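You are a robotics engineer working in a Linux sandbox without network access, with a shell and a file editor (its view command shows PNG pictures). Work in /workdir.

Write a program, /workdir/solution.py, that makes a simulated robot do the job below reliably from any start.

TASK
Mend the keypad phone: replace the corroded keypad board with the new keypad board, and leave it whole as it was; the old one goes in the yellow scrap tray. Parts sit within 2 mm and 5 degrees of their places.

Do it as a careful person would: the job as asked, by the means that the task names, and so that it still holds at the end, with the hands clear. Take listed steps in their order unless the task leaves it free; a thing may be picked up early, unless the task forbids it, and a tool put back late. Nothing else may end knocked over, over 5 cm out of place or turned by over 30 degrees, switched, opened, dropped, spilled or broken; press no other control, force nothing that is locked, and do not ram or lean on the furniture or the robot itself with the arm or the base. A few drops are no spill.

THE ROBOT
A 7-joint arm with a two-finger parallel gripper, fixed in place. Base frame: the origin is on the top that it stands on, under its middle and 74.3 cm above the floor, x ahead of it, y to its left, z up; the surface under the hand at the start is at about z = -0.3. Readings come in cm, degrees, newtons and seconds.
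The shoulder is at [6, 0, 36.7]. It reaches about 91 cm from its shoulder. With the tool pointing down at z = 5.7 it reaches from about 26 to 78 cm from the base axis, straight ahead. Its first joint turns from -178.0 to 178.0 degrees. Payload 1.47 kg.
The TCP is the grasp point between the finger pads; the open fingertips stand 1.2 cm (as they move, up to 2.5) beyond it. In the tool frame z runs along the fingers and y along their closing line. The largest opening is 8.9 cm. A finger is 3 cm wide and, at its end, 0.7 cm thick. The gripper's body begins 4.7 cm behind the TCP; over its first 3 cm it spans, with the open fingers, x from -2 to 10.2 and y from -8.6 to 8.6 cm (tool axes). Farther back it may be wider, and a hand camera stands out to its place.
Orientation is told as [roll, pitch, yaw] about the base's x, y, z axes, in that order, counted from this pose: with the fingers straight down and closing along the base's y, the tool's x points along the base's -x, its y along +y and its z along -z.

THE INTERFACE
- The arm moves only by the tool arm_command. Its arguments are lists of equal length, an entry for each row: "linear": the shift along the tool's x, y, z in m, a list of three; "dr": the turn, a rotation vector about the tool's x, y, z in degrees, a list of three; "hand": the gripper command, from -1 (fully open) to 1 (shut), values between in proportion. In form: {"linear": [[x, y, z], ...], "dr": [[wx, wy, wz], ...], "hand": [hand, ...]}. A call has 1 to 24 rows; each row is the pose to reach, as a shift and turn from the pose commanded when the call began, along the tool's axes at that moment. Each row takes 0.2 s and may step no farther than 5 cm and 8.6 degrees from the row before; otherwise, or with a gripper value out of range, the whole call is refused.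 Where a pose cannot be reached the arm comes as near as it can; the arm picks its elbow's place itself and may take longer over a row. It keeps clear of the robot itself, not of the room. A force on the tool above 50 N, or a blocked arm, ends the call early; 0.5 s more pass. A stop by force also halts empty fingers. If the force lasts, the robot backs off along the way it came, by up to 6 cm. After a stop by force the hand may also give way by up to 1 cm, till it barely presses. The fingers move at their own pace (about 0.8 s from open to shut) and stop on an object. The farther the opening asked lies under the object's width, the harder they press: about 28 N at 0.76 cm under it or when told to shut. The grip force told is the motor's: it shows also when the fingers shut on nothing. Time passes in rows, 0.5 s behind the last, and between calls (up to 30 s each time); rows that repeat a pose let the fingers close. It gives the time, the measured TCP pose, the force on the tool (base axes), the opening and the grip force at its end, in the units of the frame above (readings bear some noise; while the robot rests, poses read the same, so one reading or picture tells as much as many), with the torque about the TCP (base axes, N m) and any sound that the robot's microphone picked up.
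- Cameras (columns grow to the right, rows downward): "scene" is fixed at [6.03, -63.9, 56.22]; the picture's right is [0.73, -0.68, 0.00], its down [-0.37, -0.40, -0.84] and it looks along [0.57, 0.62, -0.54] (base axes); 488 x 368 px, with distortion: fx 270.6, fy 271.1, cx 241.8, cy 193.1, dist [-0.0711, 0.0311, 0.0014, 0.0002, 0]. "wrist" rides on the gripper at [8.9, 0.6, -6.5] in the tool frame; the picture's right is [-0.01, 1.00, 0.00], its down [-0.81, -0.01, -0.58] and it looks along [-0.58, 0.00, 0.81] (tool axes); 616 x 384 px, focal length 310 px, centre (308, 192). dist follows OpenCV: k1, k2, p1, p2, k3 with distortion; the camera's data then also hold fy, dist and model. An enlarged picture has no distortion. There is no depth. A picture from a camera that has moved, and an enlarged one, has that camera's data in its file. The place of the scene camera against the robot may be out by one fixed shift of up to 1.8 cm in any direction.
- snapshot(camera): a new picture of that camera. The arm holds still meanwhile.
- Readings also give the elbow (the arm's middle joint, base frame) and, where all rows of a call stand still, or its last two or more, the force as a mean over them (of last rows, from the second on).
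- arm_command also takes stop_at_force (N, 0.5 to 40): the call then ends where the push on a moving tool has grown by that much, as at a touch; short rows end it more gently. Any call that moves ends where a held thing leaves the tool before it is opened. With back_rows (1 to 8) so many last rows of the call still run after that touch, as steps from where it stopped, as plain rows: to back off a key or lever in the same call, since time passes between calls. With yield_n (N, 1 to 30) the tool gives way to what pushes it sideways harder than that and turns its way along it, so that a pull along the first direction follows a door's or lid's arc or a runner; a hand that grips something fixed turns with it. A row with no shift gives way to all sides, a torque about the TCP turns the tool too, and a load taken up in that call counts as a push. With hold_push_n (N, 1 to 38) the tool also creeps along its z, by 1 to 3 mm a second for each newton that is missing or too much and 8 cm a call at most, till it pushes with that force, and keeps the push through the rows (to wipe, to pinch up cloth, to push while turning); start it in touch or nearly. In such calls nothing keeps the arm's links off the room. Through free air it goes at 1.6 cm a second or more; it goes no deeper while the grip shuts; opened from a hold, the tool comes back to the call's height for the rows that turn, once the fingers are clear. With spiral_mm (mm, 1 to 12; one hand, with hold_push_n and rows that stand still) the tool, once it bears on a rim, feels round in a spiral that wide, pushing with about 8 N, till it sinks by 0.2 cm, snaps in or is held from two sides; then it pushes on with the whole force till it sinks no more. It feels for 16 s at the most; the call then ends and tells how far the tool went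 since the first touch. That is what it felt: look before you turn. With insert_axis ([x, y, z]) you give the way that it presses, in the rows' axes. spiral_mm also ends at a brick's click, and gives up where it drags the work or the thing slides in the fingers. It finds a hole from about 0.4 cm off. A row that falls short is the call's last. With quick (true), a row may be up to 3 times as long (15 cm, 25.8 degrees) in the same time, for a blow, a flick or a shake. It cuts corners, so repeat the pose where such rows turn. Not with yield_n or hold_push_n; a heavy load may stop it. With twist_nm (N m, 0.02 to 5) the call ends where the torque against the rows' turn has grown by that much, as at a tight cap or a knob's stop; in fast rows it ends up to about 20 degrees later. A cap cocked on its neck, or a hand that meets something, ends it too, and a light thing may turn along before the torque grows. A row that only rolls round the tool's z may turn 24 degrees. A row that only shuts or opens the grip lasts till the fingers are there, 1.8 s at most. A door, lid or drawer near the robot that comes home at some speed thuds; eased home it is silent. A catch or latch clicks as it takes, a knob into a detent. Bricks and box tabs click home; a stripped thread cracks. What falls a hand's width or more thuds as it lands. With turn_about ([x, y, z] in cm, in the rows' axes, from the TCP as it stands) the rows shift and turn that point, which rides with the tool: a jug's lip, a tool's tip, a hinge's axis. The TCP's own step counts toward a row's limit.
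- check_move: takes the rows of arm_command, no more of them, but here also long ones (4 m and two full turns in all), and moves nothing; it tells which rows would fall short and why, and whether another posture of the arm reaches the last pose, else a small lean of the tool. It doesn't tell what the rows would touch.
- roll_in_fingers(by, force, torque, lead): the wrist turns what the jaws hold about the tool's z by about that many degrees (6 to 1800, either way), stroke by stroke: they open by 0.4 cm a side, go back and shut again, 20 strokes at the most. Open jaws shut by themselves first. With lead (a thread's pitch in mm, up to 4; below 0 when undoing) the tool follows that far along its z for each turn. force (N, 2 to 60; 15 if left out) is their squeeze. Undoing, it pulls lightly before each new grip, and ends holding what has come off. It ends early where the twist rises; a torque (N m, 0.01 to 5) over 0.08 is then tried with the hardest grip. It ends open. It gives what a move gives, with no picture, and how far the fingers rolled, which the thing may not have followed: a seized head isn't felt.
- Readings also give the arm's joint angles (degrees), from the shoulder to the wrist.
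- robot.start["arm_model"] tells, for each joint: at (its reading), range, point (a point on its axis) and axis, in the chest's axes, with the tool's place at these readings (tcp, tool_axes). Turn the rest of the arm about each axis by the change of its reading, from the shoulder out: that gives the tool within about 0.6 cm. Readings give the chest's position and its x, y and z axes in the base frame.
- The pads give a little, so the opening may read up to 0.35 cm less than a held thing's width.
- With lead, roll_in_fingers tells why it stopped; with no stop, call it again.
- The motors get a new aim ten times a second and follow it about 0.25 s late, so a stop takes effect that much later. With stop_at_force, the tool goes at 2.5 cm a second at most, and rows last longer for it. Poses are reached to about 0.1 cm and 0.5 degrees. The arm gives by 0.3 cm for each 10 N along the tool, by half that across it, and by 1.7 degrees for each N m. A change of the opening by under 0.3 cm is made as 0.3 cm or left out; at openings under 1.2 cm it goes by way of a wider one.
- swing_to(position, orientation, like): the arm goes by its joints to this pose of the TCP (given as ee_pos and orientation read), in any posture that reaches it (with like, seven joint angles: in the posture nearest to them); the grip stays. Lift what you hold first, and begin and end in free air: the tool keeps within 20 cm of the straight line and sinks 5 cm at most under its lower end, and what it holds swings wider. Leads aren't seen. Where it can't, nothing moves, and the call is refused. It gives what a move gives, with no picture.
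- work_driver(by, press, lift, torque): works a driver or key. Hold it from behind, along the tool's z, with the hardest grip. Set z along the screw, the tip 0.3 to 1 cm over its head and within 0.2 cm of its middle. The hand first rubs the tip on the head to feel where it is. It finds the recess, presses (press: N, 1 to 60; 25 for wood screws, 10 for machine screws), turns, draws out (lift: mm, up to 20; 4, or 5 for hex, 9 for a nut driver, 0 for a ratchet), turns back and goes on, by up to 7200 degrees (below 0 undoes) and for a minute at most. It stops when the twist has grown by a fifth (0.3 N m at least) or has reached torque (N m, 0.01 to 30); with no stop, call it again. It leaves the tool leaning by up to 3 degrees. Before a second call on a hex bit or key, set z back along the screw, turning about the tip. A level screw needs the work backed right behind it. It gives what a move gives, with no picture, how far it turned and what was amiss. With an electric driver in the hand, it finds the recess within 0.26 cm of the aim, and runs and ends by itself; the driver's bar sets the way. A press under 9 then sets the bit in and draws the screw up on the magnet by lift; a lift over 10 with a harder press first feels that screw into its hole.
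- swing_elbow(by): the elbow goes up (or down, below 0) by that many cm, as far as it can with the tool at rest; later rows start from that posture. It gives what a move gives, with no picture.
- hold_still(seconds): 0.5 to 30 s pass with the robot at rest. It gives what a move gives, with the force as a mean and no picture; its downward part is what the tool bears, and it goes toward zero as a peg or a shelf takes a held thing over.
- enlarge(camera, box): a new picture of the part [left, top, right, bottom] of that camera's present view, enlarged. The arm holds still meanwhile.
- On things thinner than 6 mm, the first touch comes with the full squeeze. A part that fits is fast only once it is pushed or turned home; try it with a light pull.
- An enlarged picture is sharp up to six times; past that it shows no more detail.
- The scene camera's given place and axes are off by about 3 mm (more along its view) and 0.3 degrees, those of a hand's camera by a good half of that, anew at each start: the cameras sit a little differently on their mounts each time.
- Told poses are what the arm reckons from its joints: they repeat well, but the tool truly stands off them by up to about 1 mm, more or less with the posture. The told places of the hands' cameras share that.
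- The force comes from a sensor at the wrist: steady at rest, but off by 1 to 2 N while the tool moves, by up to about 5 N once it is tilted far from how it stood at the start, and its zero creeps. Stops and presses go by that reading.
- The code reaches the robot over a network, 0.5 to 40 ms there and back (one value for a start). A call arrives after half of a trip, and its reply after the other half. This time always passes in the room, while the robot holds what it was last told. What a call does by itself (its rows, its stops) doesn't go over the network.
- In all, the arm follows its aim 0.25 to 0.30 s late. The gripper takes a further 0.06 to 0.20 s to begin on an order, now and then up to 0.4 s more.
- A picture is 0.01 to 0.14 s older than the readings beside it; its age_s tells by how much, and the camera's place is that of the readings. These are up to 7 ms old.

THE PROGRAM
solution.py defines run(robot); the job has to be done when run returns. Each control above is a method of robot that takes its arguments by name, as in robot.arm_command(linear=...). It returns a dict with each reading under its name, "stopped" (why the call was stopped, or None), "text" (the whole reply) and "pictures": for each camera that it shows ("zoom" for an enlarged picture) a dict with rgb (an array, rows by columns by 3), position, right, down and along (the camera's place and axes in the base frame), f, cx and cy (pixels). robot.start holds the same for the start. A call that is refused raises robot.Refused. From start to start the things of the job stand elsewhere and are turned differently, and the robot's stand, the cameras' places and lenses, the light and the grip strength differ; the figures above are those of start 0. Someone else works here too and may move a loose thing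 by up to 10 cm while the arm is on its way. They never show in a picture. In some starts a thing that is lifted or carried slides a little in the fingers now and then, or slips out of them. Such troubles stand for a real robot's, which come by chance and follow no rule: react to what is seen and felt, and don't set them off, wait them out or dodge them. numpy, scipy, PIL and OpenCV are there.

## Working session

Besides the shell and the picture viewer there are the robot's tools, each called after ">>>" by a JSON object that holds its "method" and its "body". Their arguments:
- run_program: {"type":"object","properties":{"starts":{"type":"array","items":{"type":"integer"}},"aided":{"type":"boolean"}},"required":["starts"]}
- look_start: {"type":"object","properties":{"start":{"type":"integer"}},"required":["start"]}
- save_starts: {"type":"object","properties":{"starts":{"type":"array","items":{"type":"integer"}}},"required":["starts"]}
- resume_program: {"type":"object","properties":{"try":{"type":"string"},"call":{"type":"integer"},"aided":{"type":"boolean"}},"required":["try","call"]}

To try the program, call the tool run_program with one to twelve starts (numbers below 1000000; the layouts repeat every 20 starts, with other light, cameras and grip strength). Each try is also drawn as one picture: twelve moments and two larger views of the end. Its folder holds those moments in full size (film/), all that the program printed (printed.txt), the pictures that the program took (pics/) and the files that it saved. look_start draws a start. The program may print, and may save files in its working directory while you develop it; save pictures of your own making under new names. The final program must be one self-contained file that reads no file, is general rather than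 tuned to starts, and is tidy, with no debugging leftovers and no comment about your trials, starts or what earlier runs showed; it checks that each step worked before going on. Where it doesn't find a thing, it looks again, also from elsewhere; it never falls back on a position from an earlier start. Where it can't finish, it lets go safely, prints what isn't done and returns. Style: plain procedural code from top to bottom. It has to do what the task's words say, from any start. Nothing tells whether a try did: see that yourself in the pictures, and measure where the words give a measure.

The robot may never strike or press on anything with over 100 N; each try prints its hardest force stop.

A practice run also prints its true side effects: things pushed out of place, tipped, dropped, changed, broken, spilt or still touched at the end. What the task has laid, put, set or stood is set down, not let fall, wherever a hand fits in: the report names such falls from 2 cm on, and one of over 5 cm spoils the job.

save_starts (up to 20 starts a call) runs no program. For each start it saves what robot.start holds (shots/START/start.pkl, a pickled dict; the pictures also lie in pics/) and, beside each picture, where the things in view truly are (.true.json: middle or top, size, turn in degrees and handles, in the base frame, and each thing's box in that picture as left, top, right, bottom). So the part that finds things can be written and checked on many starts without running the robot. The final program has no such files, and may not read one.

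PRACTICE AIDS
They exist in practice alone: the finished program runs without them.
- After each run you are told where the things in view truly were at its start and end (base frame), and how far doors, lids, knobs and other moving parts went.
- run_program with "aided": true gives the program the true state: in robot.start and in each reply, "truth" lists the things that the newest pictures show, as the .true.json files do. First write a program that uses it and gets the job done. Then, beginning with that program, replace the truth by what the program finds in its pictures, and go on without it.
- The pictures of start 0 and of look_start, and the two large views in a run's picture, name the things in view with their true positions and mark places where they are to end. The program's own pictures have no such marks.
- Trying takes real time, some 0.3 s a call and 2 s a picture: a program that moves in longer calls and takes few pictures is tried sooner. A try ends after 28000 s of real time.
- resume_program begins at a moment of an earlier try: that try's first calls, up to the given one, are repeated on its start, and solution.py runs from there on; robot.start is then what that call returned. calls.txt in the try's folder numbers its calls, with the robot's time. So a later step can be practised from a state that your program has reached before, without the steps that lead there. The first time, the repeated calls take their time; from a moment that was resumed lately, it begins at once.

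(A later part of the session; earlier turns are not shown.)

View /workdir/pics/m.png

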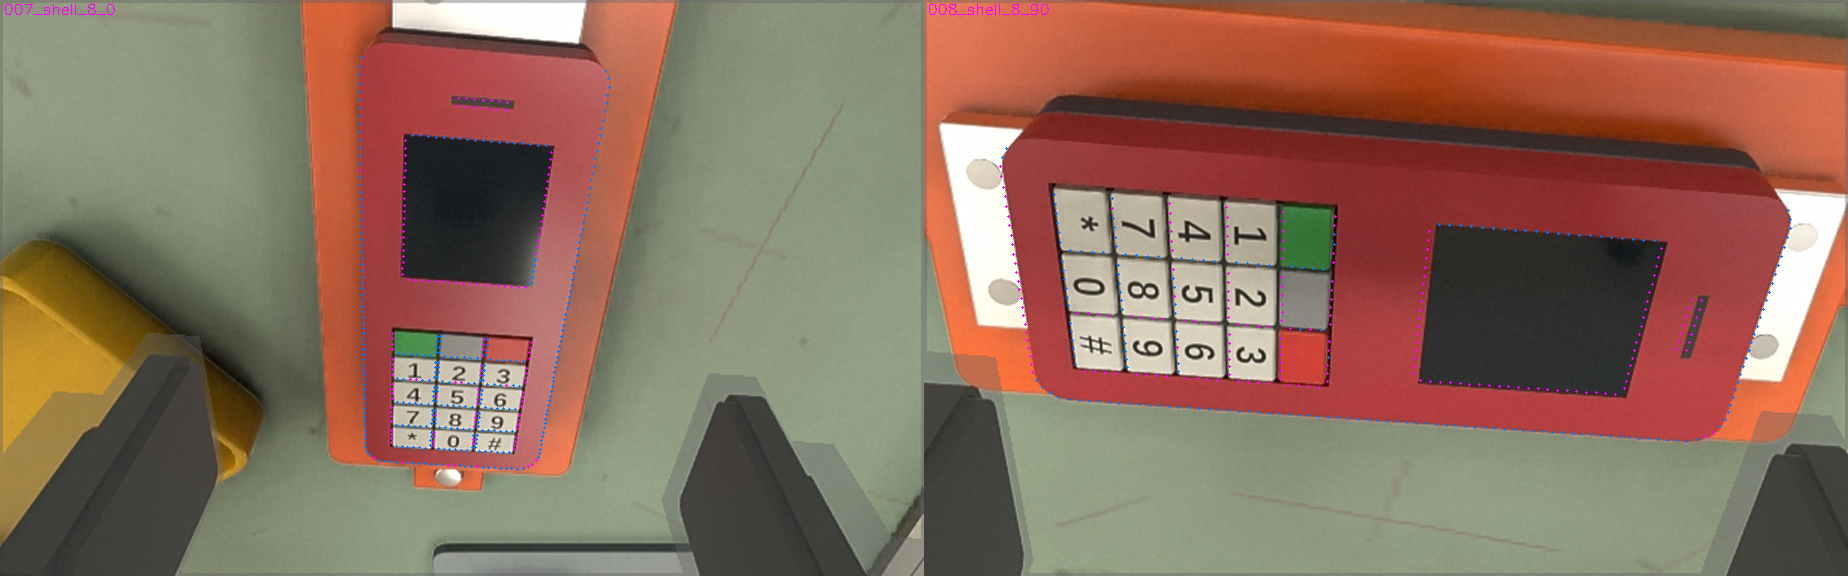

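```bash
cd /workdir && ls -la . src dev runs && cat src/*.py
```

```text
.:
total 44
drwxr-xr-x  8 agent agent 4096 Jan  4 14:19 .
drwxr-xr-x 22 root  root  4096 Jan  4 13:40 ..
drwxr-xr-x  2 agent agent 4096 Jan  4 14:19 dev
drwxr-xr-x  2 agent agent 4096 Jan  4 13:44 pics
drwxr-xr-x 19 agent agent 4096 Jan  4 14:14 runs
drwxr-xr-x 22 agent agent 4096 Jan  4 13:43 shots
-rw-r--r--  1 agent agent 7516 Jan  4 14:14 solution.py
drwxr-xr-x  2 agent agent 4096 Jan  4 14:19 src
drwxr-xr-x  3 agent agent 4096 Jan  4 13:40 start0

dev:
total 44
drwxr-xr-x 2 agent agent 4096 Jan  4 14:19 .
drwxr-xr-x 8 agent agent 4096 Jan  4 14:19 ..
-rw-r--r-- 1 agent agent  256 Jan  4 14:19 c7.npy
-rw-r--r-- 1 agent agent 6733 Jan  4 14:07 lib0.py
-rw-r--r-- 1 agent agent  783 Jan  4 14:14 m.py
-rw-r--r-- 1 agent agent  562 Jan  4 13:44 mont.py
-rw-r--r-- 1 agent agent  586 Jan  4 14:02 pm.py
-rw-r--r-- 1 agent agent  751 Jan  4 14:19 t1.py
-rw-r--r-- 1 agent agent  946 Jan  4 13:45 u.py
-rw-r--r-- 1 agent agent 1883 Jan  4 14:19 v.py

runs:
total 76
drwxr-xr-x 19 agent agent 4096 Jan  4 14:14 .
drwxr-xr-x  8 agent agent 4096 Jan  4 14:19 ..
drwxr-xr-x  3 agent agent 4096 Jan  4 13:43 002_start1
drwxr-xr-x  4 agent agent 4096 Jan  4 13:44 003_start0
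drwxr-xr-x  4 agent agent 4096 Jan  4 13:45 004_start7
drwxr-xr-x  4 agent agent 4096 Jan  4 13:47 005_start7
drwxr-xr-x  4 agent agent 4096 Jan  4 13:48 006_start7
drwxr-xr-x  4 agent agent 4096 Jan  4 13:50 007_start4
drwxr-xr-x  4 agent agent 4096 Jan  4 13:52 008_start5
drwxr-xr-x  4 agent agent 4096 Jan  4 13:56 009_start4
drwxr-xr-x  4 agent agent 4096 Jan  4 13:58 010_start7
drwxr-xr-x  4 agent agent 4096 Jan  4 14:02 011_start7
drwxr-xr-x  4 agent agent 4096 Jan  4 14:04 012_start7
drwxr-xr-x  4 agent agent 4096 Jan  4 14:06 013_start7
drwxr-xr-x  4 agent agent 4096 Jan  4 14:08 014_start7
drwxr-xr-x  4 agent agent 4096 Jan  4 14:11 015_start7
drwxr-xr-x  4 agent agent 4096 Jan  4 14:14 016_start4
drwxr-xr-x  4 agent agent 4096 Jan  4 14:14 016_start7
drwxr-xr-x  4 agent agent 4096 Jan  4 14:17 017_start7

src:
total 32
drwxr-xr-x 2 agent agent  4096 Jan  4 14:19 .
drwxr-xr-x 8 agent agent  4096 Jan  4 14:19 ..
-rw-r--r-- 1 agent agent   341 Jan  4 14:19 a_head.py
-rw-r--r-- 1 agent agent  1557 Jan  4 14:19 c_geom.py
-rw-r--r-- 1 agent agent  1702 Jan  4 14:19 d_shapes.py
-rw-r--r-- 1 agent agent 10802 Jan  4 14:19 e_vision.py
"""Mend the keypad phone: take it apart, swap its keypad board and rebuild it.

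Lengths are in cm and angles in degrees. A pose is a 4 x 4 matrix in the base frame. A thing's
own frame lies under its middle, with x towards the keypad end of the phone and z up.
"""
import cv2
import numpy as np
from scipy.spatial.transform import Rotation


# ---------------------------------------------------------------- geometry

def pose(x=0.0, y=0.0, z=0.0, yaw=0.0, pitch=0.0, roll=0.0):
    frame = np.eye(4)
    frame[:3, :3] = Rotation.from_euler("xyz", [roll, pitch, yaw], degrees=True).as_matrix()
    frame[:3, 3] = x, y, z
    return frame


def angles(frame):
    """Yaw, pitch and roll of a pose."""
    return Rotation.from_matrix(frame[:3, :3]).as_euler("xyz", degrees=True)[::-1]


def tilt(frame):
    return np.degrees(np.arccos(np.clip(frame[2, 2], -1, 1)))


def level(frame, z=None):
    """The pose without its tilt, at another height if one is given."""
    return pose(frame[0, 3], frame[1, 3], frame[2, 3] if z is None else z, angles(frame)[0])


def raised(frame, by):
    return pose(z=by) @ frame


def relative(origin, frame):
    return np.linalg.inv(origin) @ frame


def apply(frame, points):
    return np.asarray(points) @ frame[:3, :3].T + frame[:3, 3]


def nudge(step):
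    """The pose for a shift and a rotation vector in radians."""
    frame = pose(*step[:3])
    frame[:3, :3] = Rotation.from_rotvec(step[3:6]).as_matrix()
    return frame


def offset(origin, frame):
    """The step for which origin @ nudge(step) is frame."""
    between = relative(origin, frame)
    return np.r_[between[:3, 3], Rotation.from_matrix(between[:3, :3]).as_rotvec()]


def wrap(angle):
    return (angle + 180.0) % 360.0 - 180.0


def tip_length(gap):
    """How far the fingertips stand beyond the TCP at this opening."""
    return np.sqrt(5.3 ** 2 - ((gap - 1.9) / 2) ** 2) - 2.78


# ---------------------------------------------------------------- edge models

def outline(x, y, z, length, width, corner=0.0, sign=0, wall=0.0, limit=99.0, pitch=0.16):
    """Points round a level, rounded rectangle: x, y, z, outward normal, sign, wall, limit.

    sign is 1 where the inside is brighter, -1 where it is darker and 0 where that varies. Where
    a side faces the camera, its foot, a wall's height lower, is the edge that shows. An edge is
    hidden if its side faces the camera by a slope over limit (away from it, for a limit below 0).
    """
    rows = []
    half = np.array([length, width]) / 2
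    for quarter, normal in enumerate(np.array([(1, 0), (0, 1), (-1, 0), (0, -1)])):
        along = normal[::-1] * [-1, 1]
        straight = abs(along @ half) - max(corner, 0.05)
        count = int(round(2 * straight / pitch))
        for index in range(count):
            shift = straight * ((2 * index + 1) / count - 1)
            rows.append(np.r_[normal * half + along * shift, normal])
        count = int(round(np.pi / 2 * corner / pitch))
        for index in range(count):
            angle = np.pi / 2 * (quarter + (index + 0.5) / count)
            out = np.array([np.cos(angle), np.sin(angle)])
            rows.append(np.r_[(normal + along) * (half - corner) + corner * out, out])
    return np.array([(x + px, y + py, z, nx, ny, sign, wall, limit) for px, py, nx, ny in rows])


def disc(x, y, z, radius, sign, pitch=0.16):
    return outline(x, y, z, 2 * radius, 2 * radius, radius, sign, pitch=pitch)


def scaled(model, scale):
    return model * [scale, scale, scale, 1, 1, 1, scale, 1]


def shifted(model, x, z):
    return model + [x, 0, z, 0, 0, 0, 0, 0]


# ---------------------------------------------------------------- matching models to pictures

def project(view, points):
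    local = apply(np.linalg.inv(view["camera"]), points)
    return view["centre"] + view["f"] * local[..., :2] / np.maximum(local[..., 2:], 0.5)


def on_plane(view, pixels, z):
    """Where the rays through these pixels meet the height z."""
    flat = (np.atleast_2d(pixels) - view["centre"]) / view["f"]
    rays = np.c_[flat, np.ones(len(flat))] @ view["camera"][:3, :3].T
    eye = view["camera"][:3, 3]
    return eye + rays * ((z - eye[2]) / np.minimum(rays[:, 2:], -0.05))


def make_view(picture, hand, gap, correction):
    """A picture with its camera's pose and a mask of what the fingers leave free."""
    told = pose(*picture["position"])
    axes = np.c_[picture["right"], picture["down"], picture["along"]]
    told[:3, :3] = Rotation.from_matrix(axes).as_matrix()
    rgb = np.asarray(picture["rgb"], np.float32)
    view = {"rgb": rgb, "smooth": cv2.GaussianBlur(rgb, (0, 0), 0.8), "told": told,
            "camera": told @ correction, "hand": hand, "f": picture["f"],
            "centre": np.array([picture["cx"], picture["cy"]]) - 0.5,
            "free": np.ones(rgb.shape[:2], np.float32)}
    tip = -tip_length(gap)
    for side in (-1, 1):
        for thick, low in ((0.8, tip - 0.05), (1.5, tip + 1.4), (4.0, tip + 3.0)):
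            corners = [(x, side * (gap / 2 + y), z) for x in (-1.7, 1.7)
                       for y in (-0.04, thick) for z in (low, 4.0)]
            hull = cv2.convexHull(project(view, apply(hand, corners)).astype(np.int32))
            cv2.fillConvexPoly(view["free"], hull, 0.0)
    view["free"][[0, 1, -2, -1], :] = view["free"][:, [0, 1, -2, -1]] = 0
    return view


def sample(image, pixels):
    pixels = pixels.astype(np.float32)
    return cv2.remap(image, pixels[..., 0], pixels[..., 1], cv2.INTER_LINEAR)


def plan_view(view, frame, half, cell):
    """The picture laid into a pose's x-y plane, rows along y, and where it is valid."""
    ticks = np.arange(-int(half / cell), int(half / cell) + 1) * cell
    x, y = np.meshgrid(ticks, ticks)
    pixels = project(view, apply(frame, np.stack([x, y, 0 * x], -1)))
    per_cell = cell * view["f"] / np.linalg.norm(view["camera"][:3, 3] - frame[:3, 3])
    image = cv2.GaussianBlur(view["rgb"], (0, 0), max(0.5, 0.35 * per_cell))
    return sample(image, pixels), sample(view["free"], pixels) > 0.99


def seen_edges(model, frame, view):
    """A model's edge points as this view shows them, and which of them are in sight."""
    eye = apply(np.linalg.inv(frame), view["camera"][:3, 3])
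    points = model[:, :3].copy()
    towards = eye - points
    facing = (towards[:, :2] * model[:, 3:5]).sum(1) / np.abs(towards[:, 2])
    points[:, 2] -= np.where(facing > 0, model[:, 6], 0.0)
    return points, facing * np.sign(model[:, 7]) < np.abs(model[:, 7])


def search(view, model, guess, reach, swing, cell, count=1):
    """The best matches of a model in the plane of a guess, within a reach and a turn."""
    top = np.median(model[:, 2])
    radius = np.hypot(model[:, 0], model[:, 1]).max() + 0.5
    rim = int(radius / cell) + 1
    plane = guess @ pose(z=top)
    image, valid = plan_view(view, plane, (rim + int(reach / cell) + 1.5) * cell, cell)
    image = cv2.GaussianBlur(image, (0, 0), 0.8)
    valid = cv2.erode(valid.astype(np.uint8), np.ones((5, 5), np.uint8)).astype(np.float32)
    gx, gy = (cv2.Sobel(image, cv2.CV_32F, a, 1 - a) / 8 for a in (1, 0))
    bx, by = (cv2.Sobel(image.max(2), cv2.CV_32F, a, 1 - a) / 8 for a in (1, 0))
    xx, yy, xy = (gx * gx).mean(2), (gy * gy).mean(2), (gx * gy).mean(2)
    signed = valid / np.sqrt(bx * bx + by * by + FAINT_EDGE ** 2)
    either = valid / (xx + yy + FAINT_EDGE ** 2)
    field = np.dstack([bx * signed, by * signed, (xx - yy) * either, 2 * xy * either])
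    eye = apply(np.linalg.inv(plane), view["camera"][:3, 3])
    steps = int(np.ceil(swing / min(6.0, np.degrees(1.5 * cell / radius))))
    found = []
    for yaw in np.linspace(-swing, swing, 2 * steps + 1):
        turn = pose(yaw=yaw)
        points, shown = seen_edges(model, guess @ turn, view)
        points = apply(turn, points[shown] - [0, 0, top])
        flat = eye[:2] + (points[:, :2] - eye[:2]) * eye[2] / (eye[2] - points[:, 2:])
        col, row = np.clip(np.round(flat / cell).astype(int) + rim, 0, 2 * rim).T
        nx, ny = (model[shown, 3:5] @ turn[:2, :2].T).T
        sign = model[shown, 5]
        marks = np.c_[-sign * nx, -sign * ny, (sign == 0) * (nx * nx - ny * ny),
                      (sign == 0) * 2 * nx * ny, np.ones(len(sign))]
        stamp = np.zeros((2 * rim + 1, 2 * rim + 1, 5), np.float32)
        np.add.at(stamp, (row, col), marks)
        in_sight = cv2.matchTemplate(valid, stamp[..., 4].copy(), cv2.TM_CCORR)
        score = cv2.matchTemplate(field, stamp[..., :4].copy(), cv2.TM_CCORR)
        score /= np.maximum(in_sight, 0.6 * len(sign))
        for _ in range(count):
            _, best, _, (u, v) = cv2.minMaxLoc(score)
            middle = (len(score) - 1) / 2
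            found.append((best, guess @ pose((u - middle) * cell, (v - middle) * cell, 0, yaw)))
            cv2.circle(score, (u, v), 5, -1.0, -1)
    matches = []
    for best, frame in sorted(found, key=lambda match: -match[0]):
        apart = (offset(other, frame) for _, other in matches)
        if all(np.hypot(*step[:2]) + abs(step[5]) * radius > 6 * cell for step in apart):
            matches.append((best, frame))
            if len(matches) == count:
                break
    return matches


def edge_errors(view, model, frame, window):
    """Look across each model edge, by up to a window, for the edge in the picture.

    Gives the model points in sight, how far off each is (cm, across the line of sight), how
    that changes as the point moves (base axes), and how clear its edge is (0 to 1).
    """
    points, shown = seen_edges(model, frame, view)
    world = apply(frame, points)
    pixels = project(view, world)
    shown &= sample(view["free"], pixels[None])[0] > 0.99
    if not shown.any():
        return np.zeros((0, 3)), np.zeros(0), np.zeros((0, 3)), np.zeros(0)
    model, points, world, pixels = model[shown], points[shown], world[shown], pixels[shown]
    slopes = np.stack([project(view, world + 1e-3 * axis) - pixels for axis in np.eye(3)], 2) * 1e3
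    outward = np.einsum("nij,nj->ni", slopes, model[:, 3:5] @ frame[:3, :2].T)
    along = np.einsum("nij,nj->ni", slopes, (model[:, [4, 3]] * [-1, 1]) @ frame[:3, :2].T)
    along /= np.linalg.norm(along, axis=1, keepdims=True)
    across = along[:, ::-1] * [1, -1]
    across *= np.sign((across * outward).sum(1, keepdims=True))
    per_cm = view["f"] / np.linalg.norm(world.mean(0) - view["camera"][:3, 3])
    half = max(2.0, window * per_cm)
    ticks = np.arange(-int(2 * half) - 3, int(2 * half) + 4) / 2
    lines = pixels[:, None] + ticks[:, None] * across[:, None]
    profile = np.mean([sample(view["smooth"], lines + shift * along[:, None])
                       for shift in np.linspace(-0.03, 0.03, 3) * per_cm], 0)
    change = profile[:, :-2] - profile[:, 2:]
    darker = profile[:, :-2].max(2) - profile[:, 2:].max(2)
    strength = np.sqrt((change ** 2).mean(2)) * (darker * model[:, 5:6] >= 0)
    before, middle, after = strength[:, :-2], strength[:, 1:-1], strength[:, 2:]
    ticks = ticks[2:-2]
    peaks = (middle > before) & (middle >= after) & (sample(view["free"], lines)[:, 2:-2] > 0.99)
    best = np.argmax(peaks * np.sqrt(middle) * np.exp(-0.7 * (ticks / half) ** 2), 1)
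    at = np.arange(len(best)), best
    bend = np.minimum(before[at] - 2 * middle[at] + after[at], -1e-6)
    error = ticks[best] + np.clip(0.25 * (before[at] - after[at]) / bend, -0.25, 0.25)
    clear = peaks[at] * np.clip(middle[at] / FAINT_EDGE - 0.4, 0, 1)
    return points, error / per_cm, np.einsum("ni,nij->nj", across, slopes) / per_cm, clear


def pose_slopes(points, slopes, frame):
    local = slopes @ frame[:3, :3]
    return np.c_[local, np.cross(points, local)]


def robust_step(slopes, errors, clear, window, drift, spread):
    """Least squares that discounts stray edges and holds on to a prior."""
    step = np.zeros(len(spread))
    for width in np.array([1.0, 0.6, 0.4, 0.3]) * window:
        weight = clear / (1 + ((errors - slopes @ step) / width) ** 2) ** 2 / window ** 2
        normal = slopes.T @ (slopes * weight[:, None]) + np.diag(spread ** -2.0)
        step = np.linalg.solve(normal, slopes.T @ (weight * errors) - drift / spread ** 2)
    return step


def fit(views, model, start, spread, window=0.15):
    """Refine a pose on one or more views; the score is the share of edges that are found."""
    spread = np.r_[spread[:3], np.radians(spread[3:])]
    frame = start
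    for width in np.geomspace(window, TIGHT, 6):
        parts = [edge_errors(view, model, frame, width) for view in views]
        points, errors, slopes, clear = map(np.concatenate, zip(*parts))
        slopes = pose_slopes(points, slopes, frame)
        step = robust_step(slopes, errors, clear, width, offset(start, frame), spread)
        frame = frame @ nudge(step)
    due = sum(seen_edges(model, frame, view)[1].sum() for view in views)
    hits = clear * np.exp(-((errors - slopes @ step) / (0.6 * TIGHT)) ** 2)
    return frame, hits.sum() / max(len(hits), 0.4 * due)


def calibrate(views, model, frame, scale):
    """Solve for a thing's pose and size together with the hand camera's mounting error."""
    spread = np.array([5, 5, 5, 0.003, 0.003, 1, 0.2, 0.3, 0.3, 0.3, 0.006, 0.006, 0.006])
    correction = np.eye(4)
    own = [view["found"] for view in views]
    for width in np.geomspace(0.2, TIGHT, 8):
        rows = []
        for view, first in zip(views, own):
            view["camera"] = view["told"] @ correction
            seen = frame if first is None else first
            points, errors, slopes, clear = edge_errors(view, scaled(model, scale), seen, width)
            world = apply(frame, points)
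            errors = errors + ((apply(seen, points) - world) * slopes).sum(1)
            in_camera = apply(np.linalg.inv(view["camera"]), world)
            growth = (slopes * (world - frame[:3, 3])).sum(1) / scale
            rows.append((np.c_[pose_slopes(points, slopes, frame), growth,
                               -pose_slopes(in_camera, slopes, view["camera"])], errors, clear))
        drift = np.r_[offset(level(frame), frame), scale - 1, offset(np.eye(4), correction)]
        width = width if own[0] is None else 0.6
        step = robust_step(*map(np.concatenate, zip(*rows)), width, drift, spread)
        frame, scale, correction = frame @ nudge(step), scale + step[6], correction @ nudge(step[7:])
        own = [None] * len(views)
    return frame, scale, correction
```

```bash
cd /workdir && cat dev/lib0.py dev/m.py dev/v.py dev/t1.py dev/u.py dev/pm.py
```

```text
import pickle
import numpy as np
import cv2
from scipy.spatial.transform import Rotation as Rot

DOWN = np.diag([-1.0, 1.0, -1.0])
S = {}

def rot(yaw, pitch=0.0, roll=0.0):
    return Rot.from_euler('xyz', [roll, pitch, yaw], degrees=True).as_matrix() @ DOWN

def init(robot, hand=None):
    r = robot.start
    S.update(robot=robot, p=np.array(r['ee_pos'], float), R=rot(*r['orientation'][::-1]), last=r, n=0)
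    if 'ee_pos' not in r: raise SystemExit
    S['cam0'] = {**r, **robot.snapshot(camera='wrist')}
    S['hand'] = hand_for(r['finger_gap']) if hand is None else hand

def hand_for(gap):
    return float(np.clip(1 - 2 * gap / 8.9, -1, 1))

def brief(r, tag=''):
    extra = [l for l in r['text'].split('\n') if l.split(':')[0] not in ('t','ee_pos','orientation','ft_force','torque','finger_gap','grasp_force','joint angles','elbow','chest position','chest axes',"joints allow a turn about the tool's z of")]
    print(tag, 't', r['t'], r['ee_pos'], r['orientation'], 'F', r['ft_force'], 'T', r['torque'], 'gap', r['finger_gap'], 'grip', r['grasp_force'], [e[:70] for e in extra])

def wrist_turn(p, yaw):
    return (np.degrees(np.arctan2(p[1], p[0] - 6)) - yaw) % 360 - 180

def move(p=None, R=None, hand=None, step=3.0, turn=7.0, hold=0, **kw):
    eul = lambda R: Rot.from_matrix(R @ DOWN).as_euler('xyz', degrees=True)[::-1]
    p0 = S['p']; e0 = eul(S['R'])
    p1 = p0 if p is None else np.array(p, float)
    e1 = e0 if R is None else eul(R)
    az = lambda p: np.degrees(np.arctan2(p[1], p[0] - 6))
    de = e1 - e0
    de[0] = az(p1) - wrist_turn(p1, e1[0]) - az(p0) + wrist_turn(p0, e0[0])
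    if hand is not None:
        S['hand'] = hand
    n = max(1, int(np.ceil(max(np.linalg.norm(p1 - p0) / step, np.linalg.norm(de) / turn) - 1e-6)))
    fr = np.minimum(1, np.arange(n + hold + 1) / n)
    for i in range(0, n + hold, 24):
        Ra = rot(*(e0 + de * fr[i])); fs = fr[i + 1:i + 25]
        r = S['robot'].arm_command(linear=[(Ra.T @ (p1 - p0) * (f - fr[i]) / 100).tolist() for f in fs],
                dr=[Rot.from_matrix(Ra.T @ rot(*(e0 + de * f))).as_rotvec(degrees=True).tolist() for f in fs], hand=[S['hand']] * len(fs), **kw)
        S['last'] = r
        if 'out of reach' in r['text']:
            print('SHORT', p1, e1, r['joint angles'])
            S['p'] = np.array(r['ee_pos']); S['R'] = rot(*r['orientation'][::-1]); return r
        if r['stopped']:
            u = (p1 - p0) / max(1e-9, np.linalg.norm(p1 - p0))
            S['p'] = p0 + u * (u @ (r['ee_pos'] - p0)); return r
    S['p'] = p1; S['R'] = rot(*e1)
    return r

def keep(r, name):
    S['n'] += 1
    pickle.dump({**S['last'], **r}, open(f"{S['n']:03d}_{name}.pkl", 'wb'))

def snap(name, cam='wrist'):
    r = S['robot'].snapshot(camera=cam); keep(r, name); return r

def zoom(name, box, cam='wrist'):
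    r = S['robot'].enlarge(camera=cam, box=[int(v) for v in box]); keep(r, name); return r

def truth(r):
    t = r['truth']
    if isinstance(t, dict): t = t.get('things', t)
    return {x['name']: x for x in t}

def project(pic, P):
    d = np.atleast_2d(P) - pic['position']
    z = d @ pic['along']
    return np.stack([pic['cx'] + pic['f'] * (d @ pic['right']) / z, pic['cy'] + pic['f'] * (d @ pic['down']) / z], 1)

def swing(p, yaw, pitch=0):
    az = np.degrees(np.arctan2(p[1], p[0] - 6))
    j7 = (az - yaw) % 360 - 180
    r = S['robot'].swing_to(position=list(map(float, p)), orientation=[0, pitch, (yaw + 180) % 360 - 180], like=[az, 0, 0, 110, 0, 60, j7])
    S.update(p=np.array(p, float), R=rot(yaw, pitch), last=r)
    return r

def touch(z, f=3, step=0.2):
    return move([S['p'][0], S['p'][1], z], step=step, stop_at_force=f)

def ext(g):
    return 2.52 - 5.3 + np.sqrt(5.3**2 - ((g - 1.9) / 2)**2)

def at(c, yaw, x, y, z):
    a = np.radians(yaw)
    return np.array([c[0] + x*np.cos(a) - y*np.sin(a), c[1] + x*np.sin(a) + y*np.cos(a), z])

def cam_now():
    st = S['robot'].start if 'cam0' not in S else S['cam0']
    p0 = st['pictures']['wrist']; R0 = rot(*st['orientation'][::-1]); r = S['last']; R = rot(*r['orientation'][::-1]) @ R0.T
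    return dict(position=np.array(r['ee_pos']) + R @ (p0['position'] - st['ee_pos']), right=R @ p0['right'], down=R @ p0['down'], along=R @ p0['along'], f=p0['f'], cx=p0['cx'], cy=p0['cy'])

def zoom_at(name, P, k):
    u, v = project(cam_now(), P)[0]
    w, h = 308 / k, 192 / k
    u = np.clip(u, w, 616 - w); v = np.clip(v, h, 384 - h)
    return zoom(name, [u - w, v - h, u + w, v + h])

def cam_to(P, dist, yaw, pitch, up=0.15):
    R = rot(yaw, pitch)
    ax = R @ (np.array([-0.58, 0, 0.815]) - up * np.array([-0.815, 0, -0.58]))
    return move(np.array(P) - ax * dist - R @ np.array([8.9, 0.6, -6.5]), R)

def show_truth(r, words=('keyp','keym','shell','dome','disp','ear','screen','phone','LCD','lcd')):
    for t in r['truth']:
        if any(w in t['name'] for w in words) and 'leaflet' not in t['name']: print('    ', *t.values())

def settle(P, txy=0.03, tz=0.015, up=0.2, tries=25):
    P = np.array(P, float)
    r = S['last']
    if np.linalg.norm(P - S['p']) > 0.15: r = move(P, step=0.5)
    for k in range(tries):
        e = P - r['ee_pos']
        if np.hypot(*e[:2]) <= txy and abs(e[2]) <= tz: break
        d = e * 0.5; dl = S['R'].T @ d / 100
        r = S['robot'].arm_command(linear=[(dl+[0,0,-up/100]).tolist(), dl.tolist()], dr=[[0,0,0]]*2, hand=[S['hand']]*2)
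        S['p'] = S['p'] + d; S['last'] = r
    print('settle', k, e.round(3))
    return r

def survey(name, c, yaw, xs, z=2.3):
    move(at(c,yaw,0,0,9), rot(yaw), hand=-1)
    for x in xs:
        P = at(c,yaw,x,0,z)
        cam_to(P, 15, yaw+90, 27); r = zoom_at(name+'_top', P, 3.3)
        cam_to(P, 15, yaw+90, -30); r = zoom_at(name+'_side', P, 3.6)
        for dy in (90,180,0):
            move(at(c,yaw,x,0,6.5), rot(yaw+dy)); r = zoom_at(name+f'_o{dy}', P, 3)
    show_truth(r)
def shift(name, P, yaw, w, op, ztip, Q, zrest, squeeze=0.2):
    move([*P[:2], 7], rot(yaw), hand=hand_for(op), hold=3)
    settle([*P[:2], ztip+ext(w)+0.7], .025, 1)
    settle([*P[:2], ztip+ext(w)], .04, .015)
    zoom_at(name+'_pre', P, 2.7)
    brief(move(hand=hand_for(w-squeeze), hold=3), name+' grip')
    zoom_at(name+'_grip', P, 2.7)
    brief(move(S['p']+[0,0,.4], step=.1), 'lift')
    brief(move(S['p']+[0,0,1.2], step=.2), 'lift')
    r = zoom_at(name+'_held', S['p']-[0,0,2.4], 2.7); show_truth(r, (name,))
    move([*Q[:2], S['p'][2]]); move([*Q[:2], zrest+ext(w)+.7])
    r = zoom_at(name+'_over', S['p']-[0,0,2.4], 2.7)
    brief(touch(zrest+ext(w)-.5, 2, .1), 'set')
    brief(move(hand=hand_for(op+.2), hold=3), 'open')
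    move(S['p']+[0,0,3], step=.5)
    r = zoom_at(name+'_parked', [*Q[:2], zrest], 2.7); show_truth(r, (name,))
    move(S['p']+[0,0,2])


def run(robot):
    init(robot)
    c = [50.97,11.92,2.3]; yaw = -131.8
    swing(at(c,yaw,3,0,9), yaw)
    P = at(c,yaw,2.85,0.0,2.17+ext(3.97))
    move(P+[0,0,1], hand=hand_for(4.5), hold=3)
    for g in (4.1,4.05,4.0,3.95,3.9,3.85,3.8):
        settle(P, .025, .012, tries=50)
        r = move(hand=hand_for(g), hold=3); brief(r)
        z = zoom_at(f'a{g}', P-[0,0,2.3], 2.7)
        r2 = move(S['p']+[0,0,.7], step=.1)
        z = zoom_at(f'sq{g}', P-[0,0,2], 2.7); T = truth(z)
        print(g, r['finger_gap'], r['grasp_force'], r2['finger_gap'], r2['grasp_force'], [(k[:8], T[k]['foot_top_z']) for k in ('white dome sheet','corroded keypad board') if k in T])
        touch(P[2], 2, .1)
        move(hand=hand_for(4.5), hold=3)
    move(S['p']+[0,0,3])
    print(' '*1500)
import sys; sys.path.insert(0,'/workdir/dev')
from u import load, pic_of, glob
FAINT_EDGE=2.0; TIGHT=0.04
for f in ('a_head','c_geom','d_shapes','e_vision'): exec(open(f'/workdir/src/{f}.py').read())
np.set_printoptions(precision=3,suppress=True,linewidth=150)
def V(pat, corr=np.eye(4)):
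    out=[]
    for f in sorted(glob.glob('/workdir/runs/'+pat+'.pkl')):
        r=load(f); v=make_view(pic_of(r), pose(*r['ee_pos'],*r['orientation'][::-1]), r['finger_gap'], corr); v['name']=f.split('/')[-1][:-4]; v['r']=r; out.append(v)
    return out
def P(f): return np.r_[f[:3,3],angles(f)]
def draw(view, items, k=2):
    im=cv2.resize((view['rgb']*(0.6+0.4*view['free'][...,None])+40*(1-view['free'][...,None])).astype(np.uint8)[:,:,::-1],None,fx=k,fy=k,interpolation=cv2.INTER_CUBIC)
    for model,frame in items:
        pts,err,sl,cl=edge_errors(view,model,frame,TIGHT)
        for p,e,c in zip(project(view,apply(frame,pts)),err,cl):
            cv2.circle(im,tuple(np.round((p+.5)*k-.5).astype(int)),1 if k<2 else 2,(255,120,0) if abs(e)<.02 and c>.3 else (255,0,255),-1)
    cv2.putText(im,view.get('name',''),(3,14),0,.5,(255,0,255),1)
    return im
def grid(view, frame, hx, hy, cell, s=1):
    im,_=plan_view(view,frame,max(hx,hy)*s,cell*s); n=len(im)//2; im=im.astype(np.uint8)[:,:,::-1].copy(); o=im.copy()
    for t in np.arange(-20,20,.5):
        k=int(round(n+t/cell)); col=(255,255,0) if t%1==0 else (255,0,255)
        cv2.line(o,(k,0),(k,2*n),col,1); cv2.line(o,(0,k),(2*n,k),col,1)
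    im=cv2.addWeighted(im,.7,o,.3,0); a,b=int(hx/cell),int(hy/cell)
    return im[n-b:n+b,n-a:n+a]
def mont(ims,cols,f='/workdir/pics/m.png'):
    h=max(i.shape[0] for i in ims); w=max(i.shape[1] for i in ims); M=np.zeros(((len(ims)+cols-1)//cols*h,cols*w,3),np.uint8)
    for k,i in enumerate(ims): M[k//cols*h:k//cols*h+i.shape[0],k%cols*w:k%cols*w+i.shape[1]]=i
    cv2.imwrite(f,M)
from v import *
def keys(x0,z): return np.vstack([outline(x0+.8*i,1.12*j,z,.73,1.04,0.05,1,limit=.12) for i in range(-2,3) for j in (-1,0,1)])
M=np.vstack([outline(-2.12,0,.9,3.4,2.9,0,0), outline(-4.55,0,.9,.16,1.2,0,-1), outline(0,0,.9,11.2,4.7,.6,0,limit=.01), keys(2.9,1.0)])
vs=V('011*/*shell_[0-9]*')
s=1.047; g=pose(51,11.9,1.83,-132)
for v in vs:
    sc,f=search(v,scaled(M,s),g,1,4,.05)[0]
    f2,q=fit([v],scaled(M,s),f,[1,1,.3,.3,.3,10]); v['found']=f2
    print(v['name'],round(sc,2),P(f2),round(q,2))
f,s,c=calibrate(vs,M,g,s)
print(P(f),s,P(c))
for v in vs:
    f2,q=fit([v],scaled(M,s),f,[1,1,.3,.3,.3,10]); print(P(relative(f,f2)),round(q,2))
np.save('/workdir/dev/c7.npy',c)
mont([draw(vs[i],[(scaled(M,s),f)],1.5) for i in (6,7)],2)
import pickle, json, glob, numpy as np, cv2
def load(f):
    return pickle.load(open(f,'rb'))
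def pic_of(r):
    p=r['pictures']; return p.get('zoom') or p.get('wrist') or p.get('scene')
def project(pic, P):
    d = np.asarray(P) - pic['position']
    z = d @ pic['along']
    return np.stack([pic['cx'] + pic['f'] * (d @ pic['right']) / z, pic['cy'] + pic['f'] * (d @ pic['down']) / z], -1)
def rect(pic, c, yaw, z, hx, hy, res):
    xs=np.arange(-hx,hx+1e-9,res); ys=np.arange(hy,-hy-1e-9,-res)
    X,Y=np.meshgrid(xs,ys); a=np.radians(yaw)
    P=np.stack([c[0]+X*np.cos(a)-Y*np.sin(a), c[1]+X*np.sin(a)+Y*np.cos(a), X*0+z],-1)
    uv=project(pic,P).astype(np.float32)
    return cv2.remap(np.array(pic['rgb'])[:,:,::-1].copy(),uv[...,0],uv[...,1],cv2.INTER_CUBIC)
def start_truth(s):
    T={}
    for c in ('scene','wrist'):
        for t in json.load(open(f'/workdir/shots/{s}/pics/000_{c}.true.json'))['things']: T[t['name']]=t
    return T
import sys,cv2,numpy as np,glob
from u import *
R,cols,sc=sys.argv[1],int(sys.argv[2]),float(sys.argv[3])
fs=[f for p in sys.argv[4:] for f in sorted(glob.glob(f'/workdir/runs/{R}*/*{p}.pkl'))]
w,h=int(616*sc),int(384*sc)
M=np.zeros(((len(fs)+cols-1)//cols*h,cols*w,3),np.uint8)
for k,f in enumerate(fs):
    i=cv2.resize(np.array(pic_of(load(f))['rgb'])[:,:,::-1],(w,h),interpolation=cv2.INTER_CUBIC if sc>1 else cv2.INTER_AREA)
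    cv2.putText(i,f.split('/')[-1][:-4],(3,14),0,0.5,(255,0,255),1)
    M[k//cols*h:k//cols*h+h,k%cols*w:k%cols*w+w]=i
cv2.imwrite('/workdir/pics/m.png',M)
```

```bash
cd /workdir && ls runs/011_start7/*.pkl runs/013_start7/*.pkl runs/015_start7/*.pkl | xargs -n1 basename | tr '\n' ' '; cd dev; python pm.py 015 3 1 dome_top dome_side dome_o0 ear_top ear_side ear_o0 keymat_held keymat_parked display_held
```

```text
001_shell_16_90.pkl 002_shell_16_0.pkl 003_shell_16_-90.pkl 004_shell_16_180.pkl 005_shell_8_180.pkl 006_shell_8_-90.pkl 007_shell_8_0.pkl 008_shell_8_90.pkl 009_shell_side.pkl 010_in_top.pkl 011_in_side.pkl 012_in_o90.pkl 013_in_o180.pkl 014_in_o0.pkl 015_in_top.pkl 016_in_side.pkl 017_in_o90.pkl 018_in_o180.pkl 019_in_o0.pkl 020_keymat_pre.pkl 021_keymat_grip.pkl 022_keymat_held.pkl 023_keymat_over.pkl 024_keymat_parked.pkl 025_dome_top.pkl 026_dome_side.pkl 027_dome_o90.pkl 028_dome_o180.pkl 029_dome_o0.pkl 030_dome_pre.pkl 031_dome_grip.pkl 032_dome_held.pkl 033_dome_over.pkl 034_dome_parked.pkl 035_display_pre.pkl 036_display_grip.pkl 037_display_held.pkl 038_display_over.pkl 039_display_parked.pkl 040_ear_top.pkl 041_ear_side.pkl 042_ear_o90.pkl 043_ear_o180.pkl 044_ear_o0.pkl 001_keymat_pre.pkl 002_keymat_grip.pkl 003_keymat_held.pkl 004_keymat_over.pkl 005_keymat_parked.pkl 006_dome_top.pkl 007_dome_side.pkl 008_dome_o90.pkl 009_dome_o180.pkl 010_dome_o0.pkl 011_dome_pre.pkl 012_dome_grip.pkl 013_dome_held.pkl 014_dome_over.pkl 015_dome_parked.pkl 001_keymat_pre.pkl 002_keymat_grip.pkl 003_keymat_held.pkl 004_keymat_over.pkl 005_keymat_parked.pkl 006_dome_top.pkl 007_dome_side.pkl 008_dome_o90.pkl 009_dome_o180.pkl 010_dome_o0.pkl 011_dome_pre.pkl 012_dome_grip.pkl 013_dome_held.pkl 014_dome_over.pkl 015_dome_parked.pkl 016_display_pre.pkl 017_display_grip.pkl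 018_display_held.pkl 019_display_over.pkl 020_display_parked.pkl 021_ear_top.pkl 022_ear_side.pkl 023_ear_o90.pkl 024_ear_o180.pkl 025_ear_o0.pkl 026_ear_top.pkl 027_ear_side.pkl 028_ear_o90.pkl 029_ear_o180.pkl 030_ear_o0.pkl 
```

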